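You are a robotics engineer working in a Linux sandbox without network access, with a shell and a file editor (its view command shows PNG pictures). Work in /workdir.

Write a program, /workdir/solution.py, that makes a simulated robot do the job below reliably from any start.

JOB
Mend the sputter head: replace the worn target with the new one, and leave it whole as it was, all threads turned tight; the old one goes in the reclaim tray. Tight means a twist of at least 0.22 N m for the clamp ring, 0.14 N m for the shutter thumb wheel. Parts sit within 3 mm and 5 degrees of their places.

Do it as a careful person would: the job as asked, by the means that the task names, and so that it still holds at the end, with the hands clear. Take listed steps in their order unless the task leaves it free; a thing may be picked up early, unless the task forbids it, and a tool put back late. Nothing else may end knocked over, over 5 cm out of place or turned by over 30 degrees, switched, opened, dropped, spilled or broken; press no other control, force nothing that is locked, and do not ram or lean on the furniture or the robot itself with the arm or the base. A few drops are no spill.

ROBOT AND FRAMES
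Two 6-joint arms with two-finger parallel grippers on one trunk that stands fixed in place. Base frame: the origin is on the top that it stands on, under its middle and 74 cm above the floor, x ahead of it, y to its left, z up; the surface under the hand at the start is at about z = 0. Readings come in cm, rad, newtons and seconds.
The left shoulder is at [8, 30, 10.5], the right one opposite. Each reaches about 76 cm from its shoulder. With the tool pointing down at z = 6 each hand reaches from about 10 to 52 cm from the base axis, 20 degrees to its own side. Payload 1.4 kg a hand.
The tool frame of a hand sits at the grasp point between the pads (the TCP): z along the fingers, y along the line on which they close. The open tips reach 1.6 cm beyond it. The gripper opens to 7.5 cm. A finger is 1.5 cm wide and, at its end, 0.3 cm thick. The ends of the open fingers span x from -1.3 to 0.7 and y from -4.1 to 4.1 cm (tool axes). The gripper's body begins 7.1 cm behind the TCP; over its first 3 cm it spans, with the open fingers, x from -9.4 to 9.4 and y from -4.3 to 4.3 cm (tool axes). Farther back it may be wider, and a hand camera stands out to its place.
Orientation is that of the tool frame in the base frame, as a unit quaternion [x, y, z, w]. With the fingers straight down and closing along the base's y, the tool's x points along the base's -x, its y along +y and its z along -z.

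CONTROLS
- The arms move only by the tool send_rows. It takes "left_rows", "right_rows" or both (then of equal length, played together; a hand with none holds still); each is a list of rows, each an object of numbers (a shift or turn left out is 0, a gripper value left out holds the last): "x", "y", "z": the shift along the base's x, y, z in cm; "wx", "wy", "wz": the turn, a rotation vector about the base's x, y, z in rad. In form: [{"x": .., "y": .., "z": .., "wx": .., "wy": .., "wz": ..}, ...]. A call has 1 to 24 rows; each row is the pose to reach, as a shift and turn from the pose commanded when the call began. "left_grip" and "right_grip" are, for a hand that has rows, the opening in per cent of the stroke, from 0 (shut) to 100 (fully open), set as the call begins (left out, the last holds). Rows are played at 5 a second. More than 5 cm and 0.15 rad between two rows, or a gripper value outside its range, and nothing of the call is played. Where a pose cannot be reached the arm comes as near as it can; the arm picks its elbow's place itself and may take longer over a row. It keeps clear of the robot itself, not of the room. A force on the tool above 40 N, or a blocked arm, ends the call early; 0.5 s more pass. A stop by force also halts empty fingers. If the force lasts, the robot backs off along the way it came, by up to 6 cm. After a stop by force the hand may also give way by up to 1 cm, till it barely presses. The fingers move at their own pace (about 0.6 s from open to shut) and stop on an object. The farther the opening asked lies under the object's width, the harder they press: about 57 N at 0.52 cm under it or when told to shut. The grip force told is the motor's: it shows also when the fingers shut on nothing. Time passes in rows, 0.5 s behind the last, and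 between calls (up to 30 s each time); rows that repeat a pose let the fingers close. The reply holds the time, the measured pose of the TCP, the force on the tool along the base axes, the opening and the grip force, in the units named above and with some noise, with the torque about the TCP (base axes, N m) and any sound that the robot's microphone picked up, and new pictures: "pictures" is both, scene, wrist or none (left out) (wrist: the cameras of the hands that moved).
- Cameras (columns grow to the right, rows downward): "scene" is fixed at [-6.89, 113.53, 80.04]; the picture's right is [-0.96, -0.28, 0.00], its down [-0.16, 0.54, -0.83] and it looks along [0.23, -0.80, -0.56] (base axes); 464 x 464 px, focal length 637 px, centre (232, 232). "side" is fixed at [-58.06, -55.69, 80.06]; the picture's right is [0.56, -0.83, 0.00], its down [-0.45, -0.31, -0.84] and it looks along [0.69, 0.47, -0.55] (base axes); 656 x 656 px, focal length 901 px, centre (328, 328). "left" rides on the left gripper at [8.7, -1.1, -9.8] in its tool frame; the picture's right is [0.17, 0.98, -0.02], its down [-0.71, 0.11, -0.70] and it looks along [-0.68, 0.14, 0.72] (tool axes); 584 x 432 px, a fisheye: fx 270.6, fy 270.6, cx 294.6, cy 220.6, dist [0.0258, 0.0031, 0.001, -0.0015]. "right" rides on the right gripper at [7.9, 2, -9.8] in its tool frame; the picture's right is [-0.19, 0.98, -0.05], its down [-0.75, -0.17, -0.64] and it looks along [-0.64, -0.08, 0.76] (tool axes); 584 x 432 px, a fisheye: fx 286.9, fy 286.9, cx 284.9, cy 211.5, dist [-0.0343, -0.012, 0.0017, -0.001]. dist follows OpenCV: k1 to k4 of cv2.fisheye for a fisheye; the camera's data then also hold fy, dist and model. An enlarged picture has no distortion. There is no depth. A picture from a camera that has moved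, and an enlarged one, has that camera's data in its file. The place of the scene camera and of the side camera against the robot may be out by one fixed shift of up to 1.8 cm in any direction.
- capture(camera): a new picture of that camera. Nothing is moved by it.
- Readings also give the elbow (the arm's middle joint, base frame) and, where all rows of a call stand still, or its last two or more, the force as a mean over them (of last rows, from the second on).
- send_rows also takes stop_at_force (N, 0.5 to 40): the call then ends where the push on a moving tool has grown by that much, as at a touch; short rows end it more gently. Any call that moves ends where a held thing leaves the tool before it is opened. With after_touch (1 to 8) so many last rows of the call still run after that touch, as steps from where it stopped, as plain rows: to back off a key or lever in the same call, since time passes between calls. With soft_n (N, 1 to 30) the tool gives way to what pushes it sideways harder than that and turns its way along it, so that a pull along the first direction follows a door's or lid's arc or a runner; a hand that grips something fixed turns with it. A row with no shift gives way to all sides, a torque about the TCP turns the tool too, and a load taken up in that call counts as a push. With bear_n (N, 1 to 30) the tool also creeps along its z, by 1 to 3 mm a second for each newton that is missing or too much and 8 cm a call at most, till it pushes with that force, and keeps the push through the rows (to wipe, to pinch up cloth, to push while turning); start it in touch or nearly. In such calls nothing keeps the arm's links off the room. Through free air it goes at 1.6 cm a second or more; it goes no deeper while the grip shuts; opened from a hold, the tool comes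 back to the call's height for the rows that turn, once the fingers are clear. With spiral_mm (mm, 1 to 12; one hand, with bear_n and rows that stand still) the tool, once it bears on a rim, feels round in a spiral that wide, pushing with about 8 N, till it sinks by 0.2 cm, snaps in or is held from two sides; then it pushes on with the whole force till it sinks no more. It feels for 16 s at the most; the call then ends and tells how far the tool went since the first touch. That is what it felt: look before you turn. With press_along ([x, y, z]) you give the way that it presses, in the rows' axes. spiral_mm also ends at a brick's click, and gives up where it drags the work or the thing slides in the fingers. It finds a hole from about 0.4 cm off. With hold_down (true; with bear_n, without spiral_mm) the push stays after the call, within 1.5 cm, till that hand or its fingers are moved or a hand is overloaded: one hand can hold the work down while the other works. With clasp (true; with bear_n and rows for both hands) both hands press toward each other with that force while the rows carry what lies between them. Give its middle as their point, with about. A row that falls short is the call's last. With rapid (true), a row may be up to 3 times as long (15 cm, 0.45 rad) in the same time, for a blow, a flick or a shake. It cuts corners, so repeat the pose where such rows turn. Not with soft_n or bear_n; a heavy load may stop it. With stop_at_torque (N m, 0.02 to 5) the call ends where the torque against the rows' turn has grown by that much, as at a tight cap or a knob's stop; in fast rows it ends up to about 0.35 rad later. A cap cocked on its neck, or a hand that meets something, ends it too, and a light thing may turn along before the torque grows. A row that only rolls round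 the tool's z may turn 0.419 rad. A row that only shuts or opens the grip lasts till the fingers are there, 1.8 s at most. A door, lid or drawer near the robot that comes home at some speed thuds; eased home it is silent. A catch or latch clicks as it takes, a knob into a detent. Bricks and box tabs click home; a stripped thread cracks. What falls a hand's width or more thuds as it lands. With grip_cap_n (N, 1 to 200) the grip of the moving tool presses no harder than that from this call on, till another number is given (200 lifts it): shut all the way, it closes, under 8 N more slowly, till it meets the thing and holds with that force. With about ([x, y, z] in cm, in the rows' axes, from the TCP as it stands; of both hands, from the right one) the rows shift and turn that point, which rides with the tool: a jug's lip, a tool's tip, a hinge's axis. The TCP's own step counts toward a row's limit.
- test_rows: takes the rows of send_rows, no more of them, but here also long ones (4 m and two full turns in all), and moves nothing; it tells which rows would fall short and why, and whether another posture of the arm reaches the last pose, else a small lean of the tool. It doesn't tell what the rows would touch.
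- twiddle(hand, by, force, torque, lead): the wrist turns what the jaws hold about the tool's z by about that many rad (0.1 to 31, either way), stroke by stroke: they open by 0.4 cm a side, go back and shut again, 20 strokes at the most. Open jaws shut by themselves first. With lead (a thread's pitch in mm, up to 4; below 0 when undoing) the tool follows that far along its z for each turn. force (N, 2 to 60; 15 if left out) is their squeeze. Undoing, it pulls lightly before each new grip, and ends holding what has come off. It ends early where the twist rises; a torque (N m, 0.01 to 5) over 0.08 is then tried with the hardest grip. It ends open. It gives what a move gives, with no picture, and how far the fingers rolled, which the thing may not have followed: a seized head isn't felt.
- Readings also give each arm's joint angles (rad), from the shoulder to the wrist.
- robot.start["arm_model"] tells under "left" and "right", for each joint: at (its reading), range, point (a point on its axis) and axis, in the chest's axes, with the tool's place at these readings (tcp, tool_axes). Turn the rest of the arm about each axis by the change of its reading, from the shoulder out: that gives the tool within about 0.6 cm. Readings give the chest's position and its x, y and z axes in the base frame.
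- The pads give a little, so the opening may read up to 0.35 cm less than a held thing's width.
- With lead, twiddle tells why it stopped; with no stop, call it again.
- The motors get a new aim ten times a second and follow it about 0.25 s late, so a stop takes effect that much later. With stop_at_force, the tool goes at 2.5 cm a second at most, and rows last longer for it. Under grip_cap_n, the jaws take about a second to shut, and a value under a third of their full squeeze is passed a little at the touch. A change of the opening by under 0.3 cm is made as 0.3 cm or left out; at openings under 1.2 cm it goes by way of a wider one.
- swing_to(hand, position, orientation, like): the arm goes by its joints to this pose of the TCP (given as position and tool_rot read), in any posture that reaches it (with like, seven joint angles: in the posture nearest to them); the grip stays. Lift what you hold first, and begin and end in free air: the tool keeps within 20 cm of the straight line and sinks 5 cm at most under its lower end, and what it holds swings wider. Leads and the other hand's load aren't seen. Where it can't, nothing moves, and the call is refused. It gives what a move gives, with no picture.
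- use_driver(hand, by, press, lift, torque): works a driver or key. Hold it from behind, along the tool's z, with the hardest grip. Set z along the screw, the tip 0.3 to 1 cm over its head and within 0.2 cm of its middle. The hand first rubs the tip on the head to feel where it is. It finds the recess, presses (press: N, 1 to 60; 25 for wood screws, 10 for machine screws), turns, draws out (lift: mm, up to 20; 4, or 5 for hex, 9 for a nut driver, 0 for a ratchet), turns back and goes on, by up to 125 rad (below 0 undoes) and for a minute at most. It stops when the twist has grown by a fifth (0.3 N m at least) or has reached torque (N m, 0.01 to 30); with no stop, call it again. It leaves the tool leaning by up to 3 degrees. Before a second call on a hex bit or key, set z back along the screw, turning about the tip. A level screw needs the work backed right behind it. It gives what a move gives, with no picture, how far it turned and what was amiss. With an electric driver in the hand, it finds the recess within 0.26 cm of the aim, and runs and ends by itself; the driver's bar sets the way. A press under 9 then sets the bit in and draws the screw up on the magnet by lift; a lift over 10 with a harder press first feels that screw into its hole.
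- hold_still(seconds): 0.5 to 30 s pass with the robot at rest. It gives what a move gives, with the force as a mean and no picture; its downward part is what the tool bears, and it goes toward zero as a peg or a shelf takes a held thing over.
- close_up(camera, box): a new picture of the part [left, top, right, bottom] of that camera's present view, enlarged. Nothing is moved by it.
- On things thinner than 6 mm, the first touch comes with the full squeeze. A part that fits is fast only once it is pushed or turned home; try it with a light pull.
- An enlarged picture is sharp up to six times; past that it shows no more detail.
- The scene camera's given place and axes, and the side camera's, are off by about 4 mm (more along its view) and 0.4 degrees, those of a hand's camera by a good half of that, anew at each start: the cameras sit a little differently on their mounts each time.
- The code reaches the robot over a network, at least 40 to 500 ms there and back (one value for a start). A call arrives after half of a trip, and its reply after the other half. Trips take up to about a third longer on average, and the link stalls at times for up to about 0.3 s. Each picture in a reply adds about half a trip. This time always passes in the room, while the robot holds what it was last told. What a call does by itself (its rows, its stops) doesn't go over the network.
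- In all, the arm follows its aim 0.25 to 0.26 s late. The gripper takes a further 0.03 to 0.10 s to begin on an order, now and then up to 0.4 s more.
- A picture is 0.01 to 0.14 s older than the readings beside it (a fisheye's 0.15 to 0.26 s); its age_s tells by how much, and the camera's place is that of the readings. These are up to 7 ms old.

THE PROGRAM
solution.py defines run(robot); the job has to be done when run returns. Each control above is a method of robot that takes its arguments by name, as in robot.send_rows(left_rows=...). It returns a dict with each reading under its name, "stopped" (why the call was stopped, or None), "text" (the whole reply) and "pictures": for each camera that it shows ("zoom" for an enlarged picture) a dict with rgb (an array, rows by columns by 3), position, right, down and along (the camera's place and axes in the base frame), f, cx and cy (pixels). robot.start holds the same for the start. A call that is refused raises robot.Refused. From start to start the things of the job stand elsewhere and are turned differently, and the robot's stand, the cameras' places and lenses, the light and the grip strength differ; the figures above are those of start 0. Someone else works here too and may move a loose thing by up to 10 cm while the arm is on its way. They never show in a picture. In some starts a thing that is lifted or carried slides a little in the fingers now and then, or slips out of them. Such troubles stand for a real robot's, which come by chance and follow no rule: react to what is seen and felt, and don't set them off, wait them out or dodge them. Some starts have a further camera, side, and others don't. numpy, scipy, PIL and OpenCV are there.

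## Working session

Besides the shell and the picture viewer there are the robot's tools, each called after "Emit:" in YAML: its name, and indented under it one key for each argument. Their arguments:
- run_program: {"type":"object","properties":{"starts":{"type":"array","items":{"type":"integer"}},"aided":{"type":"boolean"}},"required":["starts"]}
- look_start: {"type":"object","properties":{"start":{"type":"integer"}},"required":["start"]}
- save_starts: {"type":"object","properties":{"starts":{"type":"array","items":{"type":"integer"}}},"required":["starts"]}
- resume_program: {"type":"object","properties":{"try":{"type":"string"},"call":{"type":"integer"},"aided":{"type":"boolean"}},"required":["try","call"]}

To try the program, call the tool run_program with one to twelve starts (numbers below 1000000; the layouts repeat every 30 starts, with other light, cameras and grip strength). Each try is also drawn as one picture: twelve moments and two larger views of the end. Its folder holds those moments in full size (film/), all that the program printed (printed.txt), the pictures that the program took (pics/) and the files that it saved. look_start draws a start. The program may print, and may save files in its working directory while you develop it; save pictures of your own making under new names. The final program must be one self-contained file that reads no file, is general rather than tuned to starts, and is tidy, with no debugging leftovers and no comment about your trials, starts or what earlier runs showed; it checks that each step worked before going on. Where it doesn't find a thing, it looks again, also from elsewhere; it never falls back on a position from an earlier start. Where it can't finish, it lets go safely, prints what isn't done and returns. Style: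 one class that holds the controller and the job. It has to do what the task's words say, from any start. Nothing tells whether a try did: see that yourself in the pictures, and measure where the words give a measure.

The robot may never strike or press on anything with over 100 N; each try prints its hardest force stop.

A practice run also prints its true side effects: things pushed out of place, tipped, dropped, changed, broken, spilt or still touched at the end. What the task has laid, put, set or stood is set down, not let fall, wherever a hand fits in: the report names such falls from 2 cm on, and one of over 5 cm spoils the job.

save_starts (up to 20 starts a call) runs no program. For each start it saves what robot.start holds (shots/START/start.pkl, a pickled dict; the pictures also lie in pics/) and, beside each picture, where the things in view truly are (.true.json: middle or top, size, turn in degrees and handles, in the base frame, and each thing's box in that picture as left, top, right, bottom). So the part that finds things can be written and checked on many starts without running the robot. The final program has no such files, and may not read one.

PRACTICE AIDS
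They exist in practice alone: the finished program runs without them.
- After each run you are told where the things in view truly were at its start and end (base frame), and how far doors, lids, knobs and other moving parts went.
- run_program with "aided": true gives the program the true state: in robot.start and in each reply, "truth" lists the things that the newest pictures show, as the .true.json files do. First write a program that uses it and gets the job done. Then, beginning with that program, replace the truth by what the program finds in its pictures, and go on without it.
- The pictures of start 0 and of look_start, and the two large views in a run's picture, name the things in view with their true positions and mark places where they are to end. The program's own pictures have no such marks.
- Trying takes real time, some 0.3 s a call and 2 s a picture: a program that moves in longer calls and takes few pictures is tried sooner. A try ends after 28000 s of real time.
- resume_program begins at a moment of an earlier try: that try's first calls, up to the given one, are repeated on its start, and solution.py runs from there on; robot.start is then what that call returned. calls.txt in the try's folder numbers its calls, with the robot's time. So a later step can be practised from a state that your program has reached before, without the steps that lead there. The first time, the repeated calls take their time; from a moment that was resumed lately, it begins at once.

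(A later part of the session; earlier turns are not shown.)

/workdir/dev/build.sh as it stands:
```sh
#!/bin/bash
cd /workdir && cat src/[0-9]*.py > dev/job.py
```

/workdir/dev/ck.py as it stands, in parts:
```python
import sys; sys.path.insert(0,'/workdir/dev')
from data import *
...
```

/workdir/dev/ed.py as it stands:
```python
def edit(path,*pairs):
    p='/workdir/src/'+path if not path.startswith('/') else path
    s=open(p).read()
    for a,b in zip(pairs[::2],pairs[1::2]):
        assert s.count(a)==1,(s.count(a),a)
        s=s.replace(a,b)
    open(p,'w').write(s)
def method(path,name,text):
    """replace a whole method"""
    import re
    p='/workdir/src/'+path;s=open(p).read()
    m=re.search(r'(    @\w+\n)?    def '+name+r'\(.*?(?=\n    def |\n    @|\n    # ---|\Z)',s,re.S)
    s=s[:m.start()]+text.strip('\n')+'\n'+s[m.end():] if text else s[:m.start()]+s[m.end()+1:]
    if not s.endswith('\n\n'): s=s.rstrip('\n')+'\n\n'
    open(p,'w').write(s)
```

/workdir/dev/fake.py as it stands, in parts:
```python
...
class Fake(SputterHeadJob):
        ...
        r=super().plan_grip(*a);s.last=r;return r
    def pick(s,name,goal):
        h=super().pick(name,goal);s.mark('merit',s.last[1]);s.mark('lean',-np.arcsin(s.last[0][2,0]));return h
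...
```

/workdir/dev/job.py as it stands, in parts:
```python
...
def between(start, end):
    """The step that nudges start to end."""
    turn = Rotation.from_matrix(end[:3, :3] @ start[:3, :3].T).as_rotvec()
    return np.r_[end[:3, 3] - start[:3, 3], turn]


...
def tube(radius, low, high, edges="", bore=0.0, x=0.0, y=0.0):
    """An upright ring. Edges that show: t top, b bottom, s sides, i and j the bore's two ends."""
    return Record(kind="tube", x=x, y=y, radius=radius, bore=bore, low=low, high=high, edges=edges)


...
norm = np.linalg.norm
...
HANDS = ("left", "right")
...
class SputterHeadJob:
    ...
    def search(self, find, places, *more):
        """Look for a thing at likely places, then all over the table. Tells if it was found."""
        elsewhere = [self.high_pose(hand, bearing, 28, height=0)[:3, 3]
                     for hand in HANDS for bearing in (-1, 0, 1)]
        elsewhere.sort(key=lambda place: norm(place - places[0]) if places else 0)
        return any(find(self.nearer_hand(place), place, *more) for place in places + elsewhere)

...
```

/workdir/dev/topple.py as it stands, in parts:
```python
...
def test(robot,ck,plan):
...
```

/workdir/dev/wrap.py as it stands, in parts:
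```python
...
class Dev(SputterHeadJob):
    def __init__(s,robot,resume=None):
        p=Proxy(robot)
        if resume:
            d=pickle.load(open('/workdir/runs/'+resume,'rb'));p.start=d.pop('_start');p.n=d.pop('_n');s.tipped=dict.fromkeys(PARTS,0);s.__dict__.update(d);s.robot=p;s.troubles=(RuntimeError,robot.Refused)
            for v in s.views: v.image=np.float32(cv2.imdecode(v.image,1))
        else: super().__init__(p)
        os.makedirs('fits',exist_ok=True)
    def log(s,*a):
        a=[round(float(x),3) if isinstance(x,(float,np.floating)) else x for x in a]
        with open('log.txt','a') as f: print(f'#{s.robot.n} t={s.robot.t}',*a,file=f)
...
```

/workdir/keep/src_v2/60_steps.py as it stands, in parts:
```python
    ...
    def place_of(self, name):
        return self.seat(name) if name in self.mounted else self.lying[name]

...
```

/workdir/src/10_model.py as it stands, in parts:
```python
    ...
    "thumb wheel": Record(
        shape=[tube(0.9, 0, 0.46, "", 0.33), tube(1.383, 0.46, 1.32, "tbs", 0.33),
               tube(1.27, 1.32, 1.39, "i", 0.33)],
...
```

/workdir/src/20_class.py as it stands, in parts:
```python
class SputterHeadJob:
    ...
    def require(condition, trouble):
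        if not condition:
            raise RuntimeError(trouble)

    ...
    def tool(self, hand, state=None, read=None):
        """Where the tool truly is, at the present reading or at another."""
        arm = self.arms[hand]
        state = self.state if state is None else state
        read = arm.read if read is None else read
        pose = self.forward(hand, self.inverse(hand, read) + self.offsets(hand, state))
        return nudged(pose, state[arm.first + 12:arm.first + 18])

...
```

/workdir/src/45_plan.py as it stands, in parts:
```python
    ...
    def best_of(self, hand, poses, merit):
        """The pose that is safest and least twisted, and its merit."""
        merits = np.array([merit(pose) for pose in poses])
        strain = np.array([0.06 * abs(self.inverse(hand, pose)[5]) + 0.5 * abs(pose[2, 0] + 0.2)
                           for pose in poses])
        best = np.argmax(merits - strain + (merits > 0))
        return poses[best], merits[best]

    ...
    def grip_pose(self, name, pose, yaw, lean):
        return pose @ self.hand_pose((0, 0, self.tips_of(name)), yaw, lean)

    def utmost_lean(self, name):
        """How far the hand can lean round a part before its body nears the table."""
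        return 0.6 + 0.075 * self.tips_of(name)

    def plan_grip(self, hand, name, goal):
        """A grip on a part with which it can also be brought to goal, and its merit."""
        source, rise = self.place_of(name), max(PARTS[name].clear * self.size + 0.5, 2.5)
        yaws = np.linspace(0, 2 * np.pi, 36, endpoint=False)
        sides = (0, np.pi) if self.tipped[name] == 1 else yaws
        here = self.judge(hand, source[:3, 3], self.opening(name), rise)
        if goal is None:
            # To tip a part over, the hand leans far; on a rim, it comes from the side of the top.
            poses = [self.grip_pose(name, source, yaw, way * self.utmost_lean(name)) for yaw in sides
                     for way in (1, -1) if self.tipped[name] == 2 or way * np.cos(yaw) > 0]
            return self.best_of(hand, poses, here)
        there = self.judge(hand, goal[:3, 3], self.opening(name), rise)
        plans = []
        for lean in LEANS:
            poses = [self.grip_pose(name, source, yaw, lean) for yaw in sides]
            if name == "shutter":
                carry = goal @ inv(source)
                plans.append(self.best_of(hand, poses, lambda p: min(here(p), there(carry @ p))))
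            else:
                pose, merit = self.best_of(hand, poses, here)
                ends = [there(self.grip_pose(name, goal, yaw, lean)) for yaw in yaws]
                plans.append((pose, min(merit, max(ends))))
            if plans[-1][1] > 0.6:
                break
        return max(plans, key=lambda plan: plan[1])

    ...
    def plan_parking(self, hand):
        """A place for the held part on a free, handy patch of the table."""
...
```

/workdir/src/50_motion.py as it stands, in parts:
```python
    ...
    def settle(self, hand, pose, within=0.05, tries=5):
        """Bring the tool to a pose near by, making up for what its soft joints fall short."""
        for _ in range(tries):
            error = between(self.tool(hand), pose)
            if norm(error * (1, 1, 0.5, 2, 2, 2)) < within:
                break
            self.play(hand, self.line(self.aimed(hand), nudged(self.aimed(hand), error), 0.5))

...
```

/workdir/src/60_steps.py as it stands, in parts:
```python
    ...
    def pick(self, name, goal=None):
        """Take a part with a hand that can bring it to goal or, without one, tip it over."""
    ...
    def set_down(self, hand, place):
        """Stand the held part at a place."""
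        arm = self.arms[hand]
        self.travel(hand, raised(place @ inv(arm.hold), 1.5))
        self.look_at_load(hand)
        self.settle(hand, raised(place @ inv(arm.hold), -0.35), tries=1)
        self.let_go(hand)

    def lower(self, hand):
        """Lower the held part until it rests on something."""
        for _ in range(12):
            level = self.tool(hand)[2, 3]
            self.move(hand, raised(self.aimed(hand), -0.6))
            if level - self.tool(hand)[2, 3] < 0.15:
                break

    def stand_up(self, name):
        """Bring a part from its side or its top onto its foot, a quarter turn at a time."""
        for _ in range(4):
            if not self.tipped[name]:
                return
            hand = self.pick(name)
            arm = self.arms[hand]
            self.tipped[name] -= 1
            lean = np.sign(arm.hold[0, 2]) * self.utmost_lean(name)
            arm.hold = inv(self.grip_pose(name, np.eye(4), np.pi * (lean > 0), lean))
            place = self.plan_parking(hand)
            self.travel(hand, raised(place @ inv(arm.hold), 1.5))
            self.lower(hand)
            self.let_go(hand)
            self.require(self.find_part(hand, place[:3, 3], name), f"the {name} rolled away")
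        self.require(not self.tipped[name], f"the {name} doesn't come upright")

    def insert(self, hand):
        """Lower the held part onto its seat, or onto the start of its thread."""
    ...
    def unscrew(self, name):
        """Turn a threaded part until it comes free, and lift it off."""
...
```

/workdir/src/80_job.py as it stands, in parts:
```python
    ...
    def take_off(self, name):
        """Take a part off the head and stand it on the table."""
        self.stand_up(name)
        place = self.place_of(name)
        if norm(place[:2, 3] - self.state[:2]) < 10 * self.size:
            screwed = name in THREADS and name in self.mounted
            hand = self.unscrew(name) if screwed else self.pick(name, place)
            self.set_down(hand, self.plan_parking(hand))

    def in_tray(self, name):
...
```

```bash
cd /workdir && grep -E '^#(30[6-9]|31[0-9]) ' runs/029*/calls.log | cut -c1-330; grep -E '^#(35[0-9]) ' runs/029*/calls.log | cut -c1-330; cat runs/029*/printed.txt; grep -E '^#(30[6-9]|31[0-9]) ' runs/029*/log.txt | cut -c1-200
```

```text
#306 t=520.8 send_rows {'grip_cap_n': 200, 'left_grip': 56.17, 'left_rows': 3} p=[21.82, 35.73, 19.1] F=[-0.4, 0.0, -0.1] T=[-0.01, 0.02, 0.03] gap=4.19/0.1 q6=1.187 
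#307 t=524.6 send_rows {'left_grip': 56.17, 'left_rows': 16} p=[34.45, 47.67, 5.31] F=[-0.3, -0.9, 1.8] T=[0.0, 0.03, -0.03] gap=4.19/0.0 q6=1.951 
#308 t=524.6 close_up {'camera': 'left', 'box': [243, 83, 371, 202]}
#309 t=526.2 send_rows {'left_rows': 3} p=[34.04, 47.66, 4.12] F=[-4.1, -1.0, 0.4] T=[-0.04, 0.07, 0.01] gap=4.19/0.0 q6=1.957 
#310 t=527.8 send_rows {'left_rows': 5} p=[34.15, 47.63, 2.26] F=[-2.6, 0.2, 4.2] T=[-0.18, -0.21, -0.16] gap=4.19/0.0 q6=1.957 
#311 t=528.8 send_rows {'left_rows': 2} p=[34.04, 47.67, 1.29] F=[-0.5, 0.2, 1.5] T=[-0.07, 0.06, -0.01] gap=4.19/0.1 q6=1.962 
#312 t=529.5 send_rows {'left_rows': 1} p=[34.03, 47.69, 1.33] F=[-2.3, 1.1, 0.1] T=[-0.2, -0.18, 0.03] gap=4.19/0.0 q6=1.962 
#313 t=531.7 send_rows {'grip_cap_n': 30, 'left_grip': 0.0, 'left_rows': 5} p=[34.11, 47.69, 1.37] F=[-0.6, 0.0, 1.4] T=[-0.02, 0.0, 0.03] gap=2.99/26.6 q6=1.962 
#314 t=533.3 send_rows {'left_rows': 5} p=[34.05, 47.64, 2.59] F=[1.2, 0.0, -0.8] T=[0.0, 0.0, 0.0] gap=2.99/26.5 q6=1.965 
#315 t=533.3 close_up {'camera': 'left', 'box': [251, 158, 351, 256]}
#316 t=538.0 send_rows {'left_rows': 20} p=[32.89, 47.83, 8.33] F=[-0.2, -2.3, -0.1] T=[-0.06, -0.03, -0.01] gap=1.07/0.0 q6=1.141 ['stopped in row 17 (left hand): the held thing left the tool; the commanded pose is now the measured one']
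#317 t=540.1 hold_still {'seconds': 1.5}
#318 t=541.6 send_rows {'left_grip': 56.17, 'left_rows': 3} p=[32.89, 47.81, 8.34] F=[0.5, -0.5, -0.4] T=[0.02, -0.02, -0.02] gap=4.24/0.1 q6=1.141 
#319 t=542.8 send_rows {'left_rows': 3} p=[32.89, 47.77, 9.79] F=[0.5, -0.4, -1.9] T=[0.06, -0.05, -0.03] gap=4.24/0.1 q6=1.143 
#350 t=596.4 close_up {'camera': 'right', 'box': [276, 84, 311, 147]}
#351 t=603.3 send_rows {'grip_cap_n': 200, 'right_grip': 73.33, 'right_rows': 3} p=[19.69, -8.92, 19.3] F=[0.3, 1.2, 0.5] T=[-0.01, 0.01, 0.01] gap=5.51/0.1 q6=0.024 
#352 t=607.1 send_rows {'right_grip': 73.33, 'right_rows': 16} p=[23.96, -3.73, 6.98] F=[1.8, 0.6, 0.5] T=[-0.03, 0.0, 0.03] gap=5.51/0.1 q6=0.915 
#353 t=607.1 close_up {'camera': 'right', 'box': [222, 168, 356, 222]}
#354 t=608.7 send_rows {'right_rows': 3} p=[23.56, -3.59, 5.87] F=[-4.5, -1.9, 0.0] T=[-0.13, -0.07, -0.01] gap=5.51/0.0 q6=0.904 
#355 t=610.7 send_rows {'right_rows': 7} p=[23.45, -3.6, 4.34] F=[0.1, 0.6, 9.7] T=[-0.78, -0.72, 0.22] gap=5.49/0.1 q6=0.902 
#356 t=612.1 send_rows {'right_rows': 4} p=[23.54, -3.49, 4.22] F=[3.4, 0.1, 16.4] T=[-1.27, -1.1, 0.27] gap=5.49/0.0 q6=0.911 
#357 t=613.2 send_rows {'right_rows': 3} p=[23.6, -3.45, 4.23] F=[1.9, -0.1, 25.2] T=[-2.25, -1.83, 0.62] gap=5.46/0.1 q6=0.911 
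#358 t=616.8 send_rows {'grip_cap_n': 30, 'right_grip': 0.0, 'right_rows': 5} p=[23.36, -3.72, 2.41] F=[1.7, -3.1, 15.1] T=[-0.98, -1.4, -0.35] gap=0.0/1.2 q6=0.902 
#359 t=618.9 hold_still {'seconds': 1.5}
new target toppled 1 ([32.9, 48.2, 0.7], -139.0, 90, [-0.9, 2.3]) 253
new target toppled 2 ([33.0, 48.1, -0.2], 127.0, 180, [-0.8, 0.4]) 276
new target FAIL stopped in row 17 (left hand): the held thing left the tool; the commanded pose is now the measured one 316
clamp ring toppled 1 ([22.3, -2.8, 1.4], -116.0, 90, [-1.7, 4.5]) 350
clamp ring FAIL the fingers missed the clamp ring 358
friction collar toppled 1 None 391
friction collar righted 0 None 412
shield toppled 1 None 445
shield FAIL stopped in row 2 (left hand): the force on the tool passed its limit at 45 N (the readings are from after the stop); the commanded pose is now the measured one 453
#308 t=524.6   fit target 0.684 tilt 91 d [-0.31 -0.   -0.08] [0.8 0.7 0. ]
#309 t=526.2   settle 1 [-0.13  0.04  0.09] [-0.4  0.1  0.2]
#312 t=529.5   settle 3 [-0.11  0.05 -0.31] [0.2 0.  0.1]
#315 t=533.3   fit target 0.702 tilt 91 d [ 0.22 -0.16 -0.06] [ 0.2  0.2 -0.1]
#315 t=533.3 pick new target -> left ([33.9, 48.9, 1.9], -138.0, 90, [-0.3, 4.0])
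#316 t=538.0 CHECKPOINT fail
#319 t=542.8 TOPPLE clamp ring
#319 t=542.8 plan_grip left clamp ring -> 1.0 None
#319 t=542.8 plan_grip right clamp ring -> 1.0 None
```

```bash
cd /workdir && python3 - <<'EOF'
import glob,re,numpy as np
L=[]
for f in glob.glob('runs/02[67]_*/log.txt'):
    for l in open(f):
        m=re.search(r'settle (\d+) \[([^\]]*)\]',l)
        if m and int(m[1])>=2: L.append((np.linalg.norm([float(x) for x in m[2].split()]),f[5:17],l[:110].strip()))
L.sort(reverse=True);print(len(L))
for x in L[:6]: print(x)
EOF
cat > /tmp/e.py <<'EOF'
import sys; sys.path.insert(0,'/workdir/dev')
from ed import *
edit('45_plan.py','''            # To tip a part over, the hand leans far; on a rim, it comes from the side of the top.
            poses = [self.grip_pose(name, source, yaw, way * self.utmost_lean(name)) for yaw in sides
                     for way in (1, -1) if self.tipped[name] == 2 or way * np.cos(yaw) > 0]
            return self.best_of(hand, poses, here)
''','''            # To tip a part off its rim, the hand comes from the side of the top; else it leans far.
            grips = ([(yaw, lean * np.cos(yaw)) for yaw in sides for lean in (0.45, 0.3)]
                     if self.tipped[name] == 1 else
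                     [(yaw, way * self.utmost_lean(name)) for yaw in sides for way in (1, -1)])
            return self.best_of(hand, [self.grip_pose(name, source, *grip) for grip in grips], here)
''')
edit('60_steps.py','''                return
            hand = self.pick(name)
''','''                return
            if max(self.plan_grip(hand, name, None)[1] for hand in HANDS) < 0.55:
                self.park(self.pick(name, self.place_of(name)))
            hand = self.pick(name)
''','''    def lower(self, hand):''','''    def park(self, hand):
        self.set_down(hand, self.plan_parking(hand))

    def lower(self, hand):''')
edit('80_job.py','''            hand = self.unscrew(name) if screwed else self.pick(name, place)
            self.set_down(hand, self.plan_parking(hand))
''','''            self.park(self.unscrew(name) if screwed else self.pick(name, place))
''','''        else:
            self.set_down(hand, self.plan_parking(hand))''','''        else:
            self.park(hand)''')
edit('50_motion.py','''        for _ in range(tries):
            error = between(self.tool(hand), pose)
''','''        for again in range(tries):
            error = between(self.tool(hand), pose)
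            self.require(not again or norm(error[:3]) < 1.1, f"the {hand} hand is blocked")
''')
EOF
python3 /tmp/e.py && bash dev/build.sh; sed -i 's/def pick(s,name,goal):/def pick(s,name,goal=None):/' dev/fake.py; sed -i 's/s.tipped=dict.fromkeys(PARTS,0);/s.tipped=dict.fromkeys(PARTS,0);s.handled=set(PARTS);/' dev/wrap.py; cat dev/ck.py; cat solution.py; time bash dev/dry.sh 0
```

```text
478
(np.float64(0.3651027252705737), '027_start178', '#367 t=572.0   settle 3 [-0.09 -0.24 -0.26] [-0.7  0.5 -0.2]')
(np.float64(0.34899856733230294), '026_start121', '#301 t=519.8   settle 5 [0.01 0.16 0.31] [ 0.6  0.1 -0. ] load-seat [0.01 0.18 2.33] ([15.8, 10.0, 7.2], 141.0')
(np.float64(0.3343650699460098), '027_start155', '#282 t=513.1   settle 3 [-0.09  0.19 -0.26] [0.5 0.2 0.1]')
(np.float64(0.3234192325759246), '026_start121', '#262 t=459.3   settle 3 [0.11 0.22 0.21] [ 0.9 -0.3  0.2]')
(np.float64(0.32264531609803354), '026_start130', '#268 t=448.4   settle 5 [-0.04 -0.01  0.32] [-0.1 -0.2  0. ] load-seat [-0.03 -0.01  0.88] ([20.0, -3.2, 5.8],')
(np.float64(0.3082207001484488), '026_start144', '#260 t=504.0   settle 3 [-0.18  0.01 -0.25] [0.1 0.4 0. ]')
import sys; sys.path.insert(0,'/workdir/dev')
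from data import *
def ck(path,cls=SputterHeadJob):
    j=cls.__new__(cls);j.tipped=dict.fromkeys(PARTS,0);j.__dict__.update(pickle.load(open('/workdir/runs/'+path,'rb')));j.robot=R();j.robot.start=j._start;return j
import sys; sys.path.insert(0,'/workdir/dev')
from topple import *
def run(robot): test(robot,'027_start159/ck220.pkl',[('new target',2),('clamp ring',2),('friction collar',1),('shield',1)])
0 llllllllllllll 8s {'base': (1.12, 'tak.clamp'), 'leaf': (2.43, 'survey')} 
1 llllrllrrlllll 10s {'base': (1.15, 'put.new'), 'leaf': (1.12, 'survey')} 
2 llllllllllllll 9s {'leaf': (0.59, 'survey')} 
6 llllllllllllll 10s {'leaf': (2.01, 'survey')} 
7 rrrrrrlrrrrrrr 9s {'base': (0.92, 'put.thumb')} 
9 llllllllllllll 9s {'leaf': (1.47, 'tak.clamp')} 
12 llllllllllllll 9s {'leaf': (1.91, 'survey')} 
13 llllllllllllll 8s {'span': (1.38, 'tak.thumb')} 
14 rrrrrrrrrrrrrr 8s {'base': (1.09, 'tak.friction'), 'leaf': (1.63, 'survey')} 
17 rrrrrrllrrrrrr 9s {'leaf': (1.79, 'survey')} 
18 rrrrrrrrrrrrrr 9s {'leaf': (1.88, 'survey')} 
19 llllllllllllll 9s {'leaf': (2.02, 'put.friction')} 
21 llllllllllllll 11s {'base': (0.53, 'put.new'), 'leaf': (2.43, 'put.clamp'), 'merit': (0.21, 'put.new'), 'lean': (-0.22, 'put.new')} 
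22 lllllrlrrlllll 10s {'leaf': (2.19, 'put.new')} 
23 llllllllllllll 9s {'base': (0.97, 'tak.clamp'), 'leaf': (0.13, 'survey')} 
24 llllllllllllll 8s {'leaf': (1.74, 'survey')} 
26 lllllllrrrllll 9s {'lean': (-0.3, 'put.new')} 
29 llllllllllllll 8s {'lean': (-0.02, 'put.new')} 
real	2m15.460s
user	4m22.400s
sys	0m0.350s
```

```bash
cd /workdir && python3 - <<'EOF'
import sys; sys.path.insert(0,'/workdir/dev')
from ed import *
edit('10_model.py','tube(0.9, 0, 0.46, "", 0.33)','tube(0.9, 0, 0.46, "j", 0.33)')
EOF
bash dev/build.sh; cat > solution.py <<'EOF'
import sys; sys.path.insert(0,'/workdir/dev')
from topple import *
def run(robot): test(robot,'027_start159/ck220.pkl',[('thumb wheel',2),('clamp ring',2),('new target',2)])
EOF
```

```text
(no output)
```

Emit:
resume_program:
  try: "027_start159"
  call: 220
  aided: true

```text
start 159: the program ran to its end; ended at 932 s after 333 calls; force stops 0; side effects: none; picture: runs/030_start159/film.png
truly, at the start (base frame, cm): head flange middle [24.1, 10.8, 5.1], turned -111.0 degrees; new target middle [14.6, 47.4, 0.6], turned -70.0 degrees; aperture ring middle [24.1, 10.8, 6.1], turned -111.0 degrees; shutter middle [23.3, 8.7, 8.0], turned -111.0 degrees; friction collar middle [22.0, 5.3, 9.2], turned -111.0 degrees; cathode shield middle [24.1, 10.8, 3.2], turned -111.0 degrees; shutter thumb wheel middle [22.0, 5.3, 10.4], turned -111.0 degrees; spu scrap top [26.1, -15.9, -0.5], turned -61.0 degrees; leaflet middle [41.8, 20.2, 11.6], turned -78.0 degrees; orange duster middle [46.4, -16.1, 1.3], its own corners [[44.9, -14.4, -0.7], [47.9, -25.0, -0.6], [39.7, -11.6, 0.3], [46.0, -5.5, -0.8]], 18% lying open; reclaim tray middle [26.1, -15.9, 0.4], turned -61.0 degrees; spares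 board middle [13.1, 46.9, -0.4], turned -57.0 degrees; jar lid middle [66.8, 17.9, 7.2], turned 1.0 degrees; sample jar middle [66.8, 17.9, 3.4], turned 1.0 degrees; code reader book-in key middle [71.2, 35.6, 2.1], slid to -0.0 (shut 0.0, open 0.3)
truly, at the end (base frame, cm): head flange middle [24.1, 10.8, 5.1], turned -111.0 degrees; new target middle [10.6, -9.8, -0.2], turned -168.0 degrees; aperture ring middle [21.1, 26.0, 4.8], turned -103.0 degrees; shutter middle [25.3, 48.8, -0.1], turned -58.0 degrees; friction collar middle [11.0, 8.6, -0.4], turned -129.0 degrees; clamp ring middle [14.7, -3.0, 0.1], turned 108.0 degrees; cathode shield middle [21.1, 26.0, 1.9], turned -103.0 degrees; shutter thumb wheel middle [31.1, 47.7, -0.2], turned -151.0 degrees; worn target middle [26.6, -15.9, 0.2], turned -114.0 degrees; spu scrap top [26.1, -15.9, -0.5], turned -61.0 degrees; spares board middle [13.1, 46.9, -0.4], turned -57.0 degrees; leaflet middle [41.8, 20.2, 11.6], turned -78.0 degrees; reclaim tray middle [26.1, -15.9, 0.4], turned -61.0 degrees
truly, parts that move: code reader book-in key slides from 0 (shut) to 3 (open) mm: -0 at the start, -0 to -0 on the way, -0 at the end
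thumb wheel toppled 1 ([33.3, 46.5, 0.5], 37.0, 90, [-1.4, 2.3]) 244
thumb wheel toppled 2 ([13.2, 3.3, -0.2], 29.0, 180, [-0.8, 0.5]) 276
thumb wheel righted 0 ([31.1, 47.7, -0.2], -151.0, 0, [-0.8, 0.5]) 298
clamp ring toppled 1 ([14.4, -0.2, 1.4], 68.0, 90, [-1.7, 4.5]) 332
clamp ring toppled 2 ([14.2, -3.0, 0.1], 83.0, 180, [-0.8, 1.1]) 375
clamp ring righted 0 ([14.7, -3.0, 0.1], 108.0, 0, [-0.8, 1.1]) 441
new target toppled 1 ([10.9, -11.1, 0.7], 93.0, 90, [-0.9, 2.3]) 475
new target toppled 2 ([10.6, -10.0, -0.2], -159.0, 180, [-0.8, 0.4]) 499
new target righted 0 ([10.6, -9.8, -0.2], -168.0, 0, [-0.8, 0.4]) 553
```

```bash
cd /workdir && grep -E 'scan|find_part|TOPPLE|lower|set_down|pick|CHECK' runs/030*/log.txt | cut -c1-150 | head -120
```

```text
#220 t=0 TOPPLE thumb wheel
#230 t=385.7 pick thumb wheel -> left ([13.2, 2.7, 1.1], 128.0, 0, [0.4, 1.8])
#237 t=403.3 lower 4 [34.07 45.99 -0.77] ([33.2, 46.0, 0.5], 16.0, 76, [-1.4, 2.4]) [ 0.97  0.51  0.35 -0.62 -0.64  1.17]
#242 t=410.6   scan 0.44 0.44 [42.3  37.33 -0.  ] 2.66
#243 t=410.6   scan 0.727 0.618 [34.75 46.26  0.59] 93.17
#244 t=410.6 find_part left thumb wheel -> True ([33.3, 46.5, 0.5], 37.0, 90, [-1.4, 2.3])
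#244 t=410.6 TOPPLE thumb wheel
#254 t=429.4 pick thumb wheel -> left ([33.3, 46.5, 1.7], 37.0, 90, [-0.2, 3.6])
#260 t=443.1 set_down left -> 
#267 t=452.8 pick thumb wheel -> left ([13.0, 2.8, 1.6], 16.0, 90, [-0.2, 3.5])
#270 t=458.9 lower 2 [13.96  2.    0.29] ([13.1, 3.1, 0.5], 20.0, 143, [-1.2, 2.1]) [-1.12 -0.15  0.88 -1.21 -0.42 -0.66]
#275 t=464.4   scan 0.741 0.741 [14.21  2.77 -1.08] 2.877
#276 t=464.4 find_part left thumb wheel -> True ([13.2, 3.3, -0.2], 29.0, 180, [-0.8, 0.5])
#276 t=464.4 CHECKPOINT toppled thumb wheel
#285 t=477.5 pick thumb wheel -> left ([13.2, 3.4, 1.1], 28.0, 180, [0.4, 1.7])
#292 t=494.5 lower 4 [34.1  46.   -0.77] ([33.1, 46.0, 0.6], -133.0, 109, [-1.3, 2.5]) [ 0.97  0.51  0.35 -0.62 -0.64  1.16]
#297 t=501.6   scan 0.79 0.79 [32.14 48.19 -1.13] 2.423
#298 t=501.6 find_part left thumb wheel -> True ([31.1, 47.7, -0.2], -151.0, 0, [-0.8, 0.5])
#298 t=501.6 TOPPLE clamp ring
#316 t=532.3 pick clamp ring -> right ([13.1, -5.9, 1.4], 74.0, 1, [0.3, 2.4])
#320 t=540.5 lower 3 [14.04 -0.01 -0.52] ([14.0, 0.2, 1.5], 50.0, 79, [-1.7, 4.7]) [ 0.82  0.5   0.36 -0.55  0.68 -1.1 ]
#325 t=548.1   scan 0.343 0.343 [16.01 -0.38 -0.91] 3.762
#326 t=548.1   scan 0.776 0.629 [16.43 -1.05  1.18] 89.949
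#327 t=548.1   scan 0.574 0.574 [24.39  8.48  2.15] 179.07
#330 t=559.1   scan 0.456 0.456 [14.85 -0.4  -0.08] 14.784
#331 t=559.1   scan 0.557 0.557 [15.78 -0.89  0.9 ] 91.834
#332 t=559.1 find_part right clamp ring -> True ([14.4, -0.2, 1.4], 68.0, 90, [-1.7, 4.5])
#332 t=559.1 TOPPLE clamp ring
#341 t=576.3 pick clamp ring -> right ([14.4, -0.3, 2.5], 68.0, 90, [-0.6, 5.6])
#346 t=586.1 set_down right -> 
#354 t=596.8 pick clamp ring -> right ([13.7, -1.7, 2.4], -15.0, 90, [-0.6, 5.5])
#357 t=603.1 lower 2 [14.06 -1.77  0.29] ([13.8, -2.1, 1.2], 75.0, 145, [-1.3, 3.8]) [ 1.12 -0.16  0.9  -1.24  0.43  0.67]
#362 t=608.4   scan 0.534 0.534 [15.18 -3.74 -0.46] 4.445
#363 t=608.4   scan 0.557 0.557 [14.86 -4.18  0.31] 90.93
#364 t=608.4   scan 0.757 0.757 [15.24 -3.69  1.09] 179.265
#367 t=617.3   scan 0.549 0.549 [14.94 -3.58 -0.69] 4.89
#368 t=617.3   scan 0.518 0.518 [15.36 -3.91  0.02] 93.817
#369 t=617.3   scan 0.709 0.709 [14.88 -3.52  0.79] 179.197
#372 t=628.9   scan 0.617 0.566 [24.51  9.09 -0.35] 7.248
#373 t=628.9   scan 0.51 0.51 [14.78 -3.79  0.05] 87.064
#374 t=628.9   scan 0.655 0.655 [15.53 -3.87  0.79] 179.348
#375 t=628.9 find_part right clamp ring -> True ([14.2, -3.0, 0.1], 83.0, 180, [-0.8, 1.1])
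#375 t=628.9 CHECKPOINT toppled clamp ring
#385 t=649.3 pick clamp ring -> right ([14.0, -3.4, 1.3], 83.0, 179, [0.2, 2.3])
#390 t=658.7 lower 3 [13.89  0.1  -0.28] ([14.1, 0.2, 1.5], -52.0, 103, [-1.1, 4.2]) [ 0.83  0.5   0.36 -0.55  0.68 -1.1 ]
#395 t=666.6   scan 0.585 0.585 [24.32  8.49  0.11] 7.682
#396 t=666.6   scan 0.752 0.627 [16.18 -1.63  1.35] 89.931
#397 t=666.6   scan 0.572 0.572 [24.47  8.61  1.93] 179.359
#400 t=676.6   scan 0.594 0.594 [25.36  8.46 -0.03] 4.843
#401 t=676.6   scan 0.658 0.658 [15.73 -1.47  0.92] 91.007
#402 t=676.6   scan 0.582 0.582 [25.2   9.06  1.41] 177.322
#405 t=689.0   scan 0.562 0.562 [15.32 -1.14  0.07] 24.137
#406 t=689.0   scan 0.64 0.64 [16.23 -1.76  1.21] 89.348
#407 t=689.0 find_part right clamp ring -> True ([14.3, -0.7, 1.3], 68.0, 90, [-1.3, 4.0])
#419 t=710.5 pick clamp ring -> right ([14.2, -0.9, 2.5], 67.0, 90, [-0.1, 5.1])
#424 t=720.4 set_down right -> 
#432 t=731.1 pick clamp ring -> right ([13.7, -1.7, 2.4], -15.0, 90, [-0.2, 4.9])
#435 t=737.5 lower 2 [14.1  -1.63  0.27] ([13.8, -1.9, 1.2], 97.0, 36, [-1.1, 3.6]) [ 1.12 -0.16  0.9  -1.25  0.43  0.66]
#440 t=742.7   scan 0.768 0.768 [15.71 -3.7  -0.78] 1.118
#441 t=742.7 find_part right clamp ring -> True ([14.7, -3.0, 0.1], 108.0, 0, [-0.8, 1.1])
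#441 t=742.7 TOPPLE new target
#453 t=762.7 pick new target -> left ([14.3, 47.2, 1.8], -70.0, 1, [1.2, 2.5])
#458 t=779.3 lower 2 [ 11.78 -12.02   0.18] ([11.3, -11.2, 0.8], -2.0, 74, [-0.9, 2.5]) [-1.78  0.8  -0.19 -0.43  0.66 -1.28]
#463 t=787.1   scan 0.471 0.471 [ 1.01 -4.22  0.14] 7.483
#464 t=787.1   scan 0.669 0.669 [ 10.59 -11.88   0.93] 91.569
#465 t=787.1   scan 0.442 0.442 [ 1.16 -4.17  1.44] 177.299
#468 t=797.3   scan 0.624 0.624 [ 10.95 -12.05   0.48] 8.408
#469 t=797.3   scan 0.545 0.545 [14.66 -4.11  0.81] 93.064
#470 t=797.3   scan 0.536 0.536 [ 11.44 -12.03   1.18] 176.121
#473 t=807.7   scan 0.81 0.594 [14.93 -3.45 -0.39] 7.91
#474 t=807.7   scan 0.672 0.672 [ 10.44 -11.91   0.44] 90.026
#475 t=807.7 find_part left new target -> True ([10.9, -11.1, 0.7], 93.0, 90, [-0.9, 2.3])
#475 t=807.7 TOPPLE new target
#487 t=833.6 pick new target -> right ([10.9, -11.5, 2.0], -88.0, 90, [0.2, 3.8])
#491 t=840.2 lower 3 [11.98 -9.95 -0.12] ([10.8, -9.8, 0.5], -166.0, 145, [-1.0, 2.0]) [ 1.65 -0.19  0.9  -0.7  -0.65 -1.57]
#496 t=845.5   scan 0.795 0.795 [ 11.51 -10.72  -0.4 ] 22.357
#497 t=845.5   scan 0.617 0.617 [15.08 -4.21  0.69] 94.854
#498 t=845.5   scan 0.772 0.772 [ 11.85 -10.69  -0.04] 177.816
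#499 t=845.5 find_part right new target -> True ([10.6, -10.0, -0.2], -159.0, 180, [-0.8, 0.4])
#499 t=845.5 CHECKPOINT toppled new target
#509 t=863.2 pick new target -> right ([10.6, -10.3, 1.0], -159.0, 179, [0.4, 1.7])
#514 t=873.2 lower 3 [ 17.98 -36.13  -0.34] ([17.7, -35.5, 0.8], -164.0, 104, [-1.3, 2.9]) [ 0.45  0.13  0.93 -0.52 -0.47  0.66]
#520 t=882.9   scan 0.66 0.66 [ 18.07 -35.69  -0.28] 2.762
#521 t=882.9   scan 0.762 0.762 [ 17.71 -36.65   0.24] 92.286
#522 t=882.9 find_part right new target -> True ([18.0, -35.2, 0.7], 161.0, 90, [-1.1, 2.6])
#530 t=897.6 pick new target -> right ([17.8, -35.1, 2.1], 161.0, 90, [0.3, 4.0])
#536 t=909.8 set_down right -> 
#543 t=919.2 pick new target -> right ([11.1, -9.8, 1.9], -83.0, 90, [0.1, 3.7])
#547 t=925.9 lower 3 [ 11.95 -10.03  -0.15] ([10.7, -9.9, 0.5], -163.0, 34, [-1.0, 2.0]) [ 1.65 -0.2   0.9  -0.7  -0.65 -1.57]
#552 t=931.3   scan 0.777 0.777 [ 11.74 -10.5   -1.23] 0.575
#553 t=931.3 find_part right new target -> True ([10.6, -9.8, -0.2], -168.0, 0, [-0.8, 0.4])
```

```bash
cd /workdir && awk 'length>100 {print FILENAME":"FNR": "length": "$0}' src/*.py; python3 -m pyflakes dev/job.py 2>&1 | head
```

```text
src/00_head.py:79: 102:     return cv2.dilate(np.float32(chart), cv2.getStructuringElement(cv2.MORPH_ELLIPSE, (cells, cells)))
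src/20_class.py:150: 102:         return self.size * (part.width if self.tipped[name] == 1 else max(s.high for s in part.shape))
src/20_class.py:154: 101:         return self.height_of(name) / 2 - 0.35 if self.tipped[name] else PARTS[name].tips * self.size
src/30_vision.py:110: 105:                 for z in [z for z, mark in ((solid.high, "i"), (solid.low, "j")) if mark in solid.edges]:
src/30_vision.py:115: 103:                     corners = [(solid.x + solid.radius * np.cos(a), solid.y + solid.radius * np.sin(a))
src/30_vision.py:152: 104:                 crossing &= (near < solid.radius + grow) & (np.maximum(first, last) > solid.bore - grow)
src/30_vision.py:172: 101:         """Edge points in the picture, the edges' normals, and how a nudge moves them along those."""
src/30_vision.py:248: 101:             world = spokes @ rot(steps[:, 3:]).transpose(0, 2, 1) + guess[:3, 3] + steps[:, None, :3]
src/30_vision.py:268: 101:         merits = [fit.score * np.exp(-0.005 * step @ trust @ step) for fit, step in zip(fits, steps)]
src/45_plan.py:144: 102:             plans += [Record(lean=lean, low=yaws[first], high=yaws[last - 1]) for first, last in ends]
src/45_plan.py:168: 102:                         if self.judge(hand, spot, self.opening(arm.held), 4)(raised(pose, 0.3)) > 0.9:
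src/50_motion.py:41: 101:             options[hand + "_rows"] = [dict(zip(("x", "y", "z", "wx", "wy", "wz"), map(float, step)))
src/50_motion.py:61: 101:                 hand=hand, position=arm.aim[:3, 3].tolist(), like=self.reply[hand + "_joint angles"],
src/60_steps.py:24: 101:         return self.use(max(HANDS, key=lambda hand: min(merit(hand), 0.7) + 0.1 * (hand == self.hand)
src/60_steps.py:43: 105:             pose = self.look_at_part(hand, name, levelled(before), [0.6, 0.6, 0.35, 0.09, 0.09, 0.08], 2)
src/60_steps.py:103: 102:         hand = self.choose_hand(self.place_of(name), lambda hand: self.plan_grip(hand, name, goal)[1])
src/60_steps.py:128: 103:             if -way * self.reply[hand + "_wrist_force"][2] > 30 or (self.tool(hand) - start)[2, 3] > 1:
src/60_steps.py:253: 102:         """Put the better hand's fingers round a threaded part, at the low or high end of a stroke."""
src/60_steps.py:294: 105:             self.play(hand, self.stroke(name, plan.lean, loose, plan.high, rise + 0.15, 0.3), rapid=True)
src/60_steps.py:301: 101:             self.swing_back(hand, name, self.stroke(name, plan.lean, plan.high, plan.low, rise, 0.3))
src/70_find.py:37: 101:         known = [(self.state, 9), (self.tray[:3, 3], 7), *[(base, 13) for base in SHOULDER.values()]]
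src/70_find.py:79: 106:         dx, dy = np.moveaxis(self.project(view, world + 0.01 * ways[some] @ lie[:3, :3].T) - pixels, 2, 0)
src/70_find.py:80: 102:         wanted = np.dstack([dy * dy - dx * dx, -2 * dx * dy]) / (dx * dx + dy * dy + 1e-12)[..., None]
src/70_find.py:112: 102:         """Bring the hand above all things, its camera turned by roll and so far back from a place."""
src/70_find.py:125: 103:         for pose in (self.high_pose(hand, 0, 19, -1.2 * side), self.high_pose(hand, 0, 19, 1.2 * side),
src/70_find.py:151: 101:         """Whether the new target's end in view has its colour: gold on top, copper like its side."""
src/70_find.py:156: 105:             np.median(np.log(self.sample(view.image, self.project(view, points)) + 10) @ TINTS["red"][0])
src/70_find.py:188: 107:                 if (seated.pose - self.seat(name))[2, 3] > -0.35 and norm(place[:2] - self.state[:2]) < 12:
src/70_find.py:196: 108:                 fits += [fit for fit in self.look_closer(hand, name, candidate.pose) if fit.credit > LIKELY]
src/80_job.py:48: 102:             self.move(hand, raised(self.outward(hand, self.tool(hand), 2 * np.sign(30 - stretch)), 2))
src/80_job.py:64: 103:         self.require(self.look_at_head(self.hand) or self.search(self.find_head, [self.head()[:3, 3]]),
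src/80_job.py:67: 106:         self.require(self.find_part(self.hand, place, name) or self.search(self.find_part, [place], name),
src/80_job.py:94: 102:             print("The new target is in, the head is whole and tight, the old target is in the tray.")
python3.13: No module named pyflakes
```

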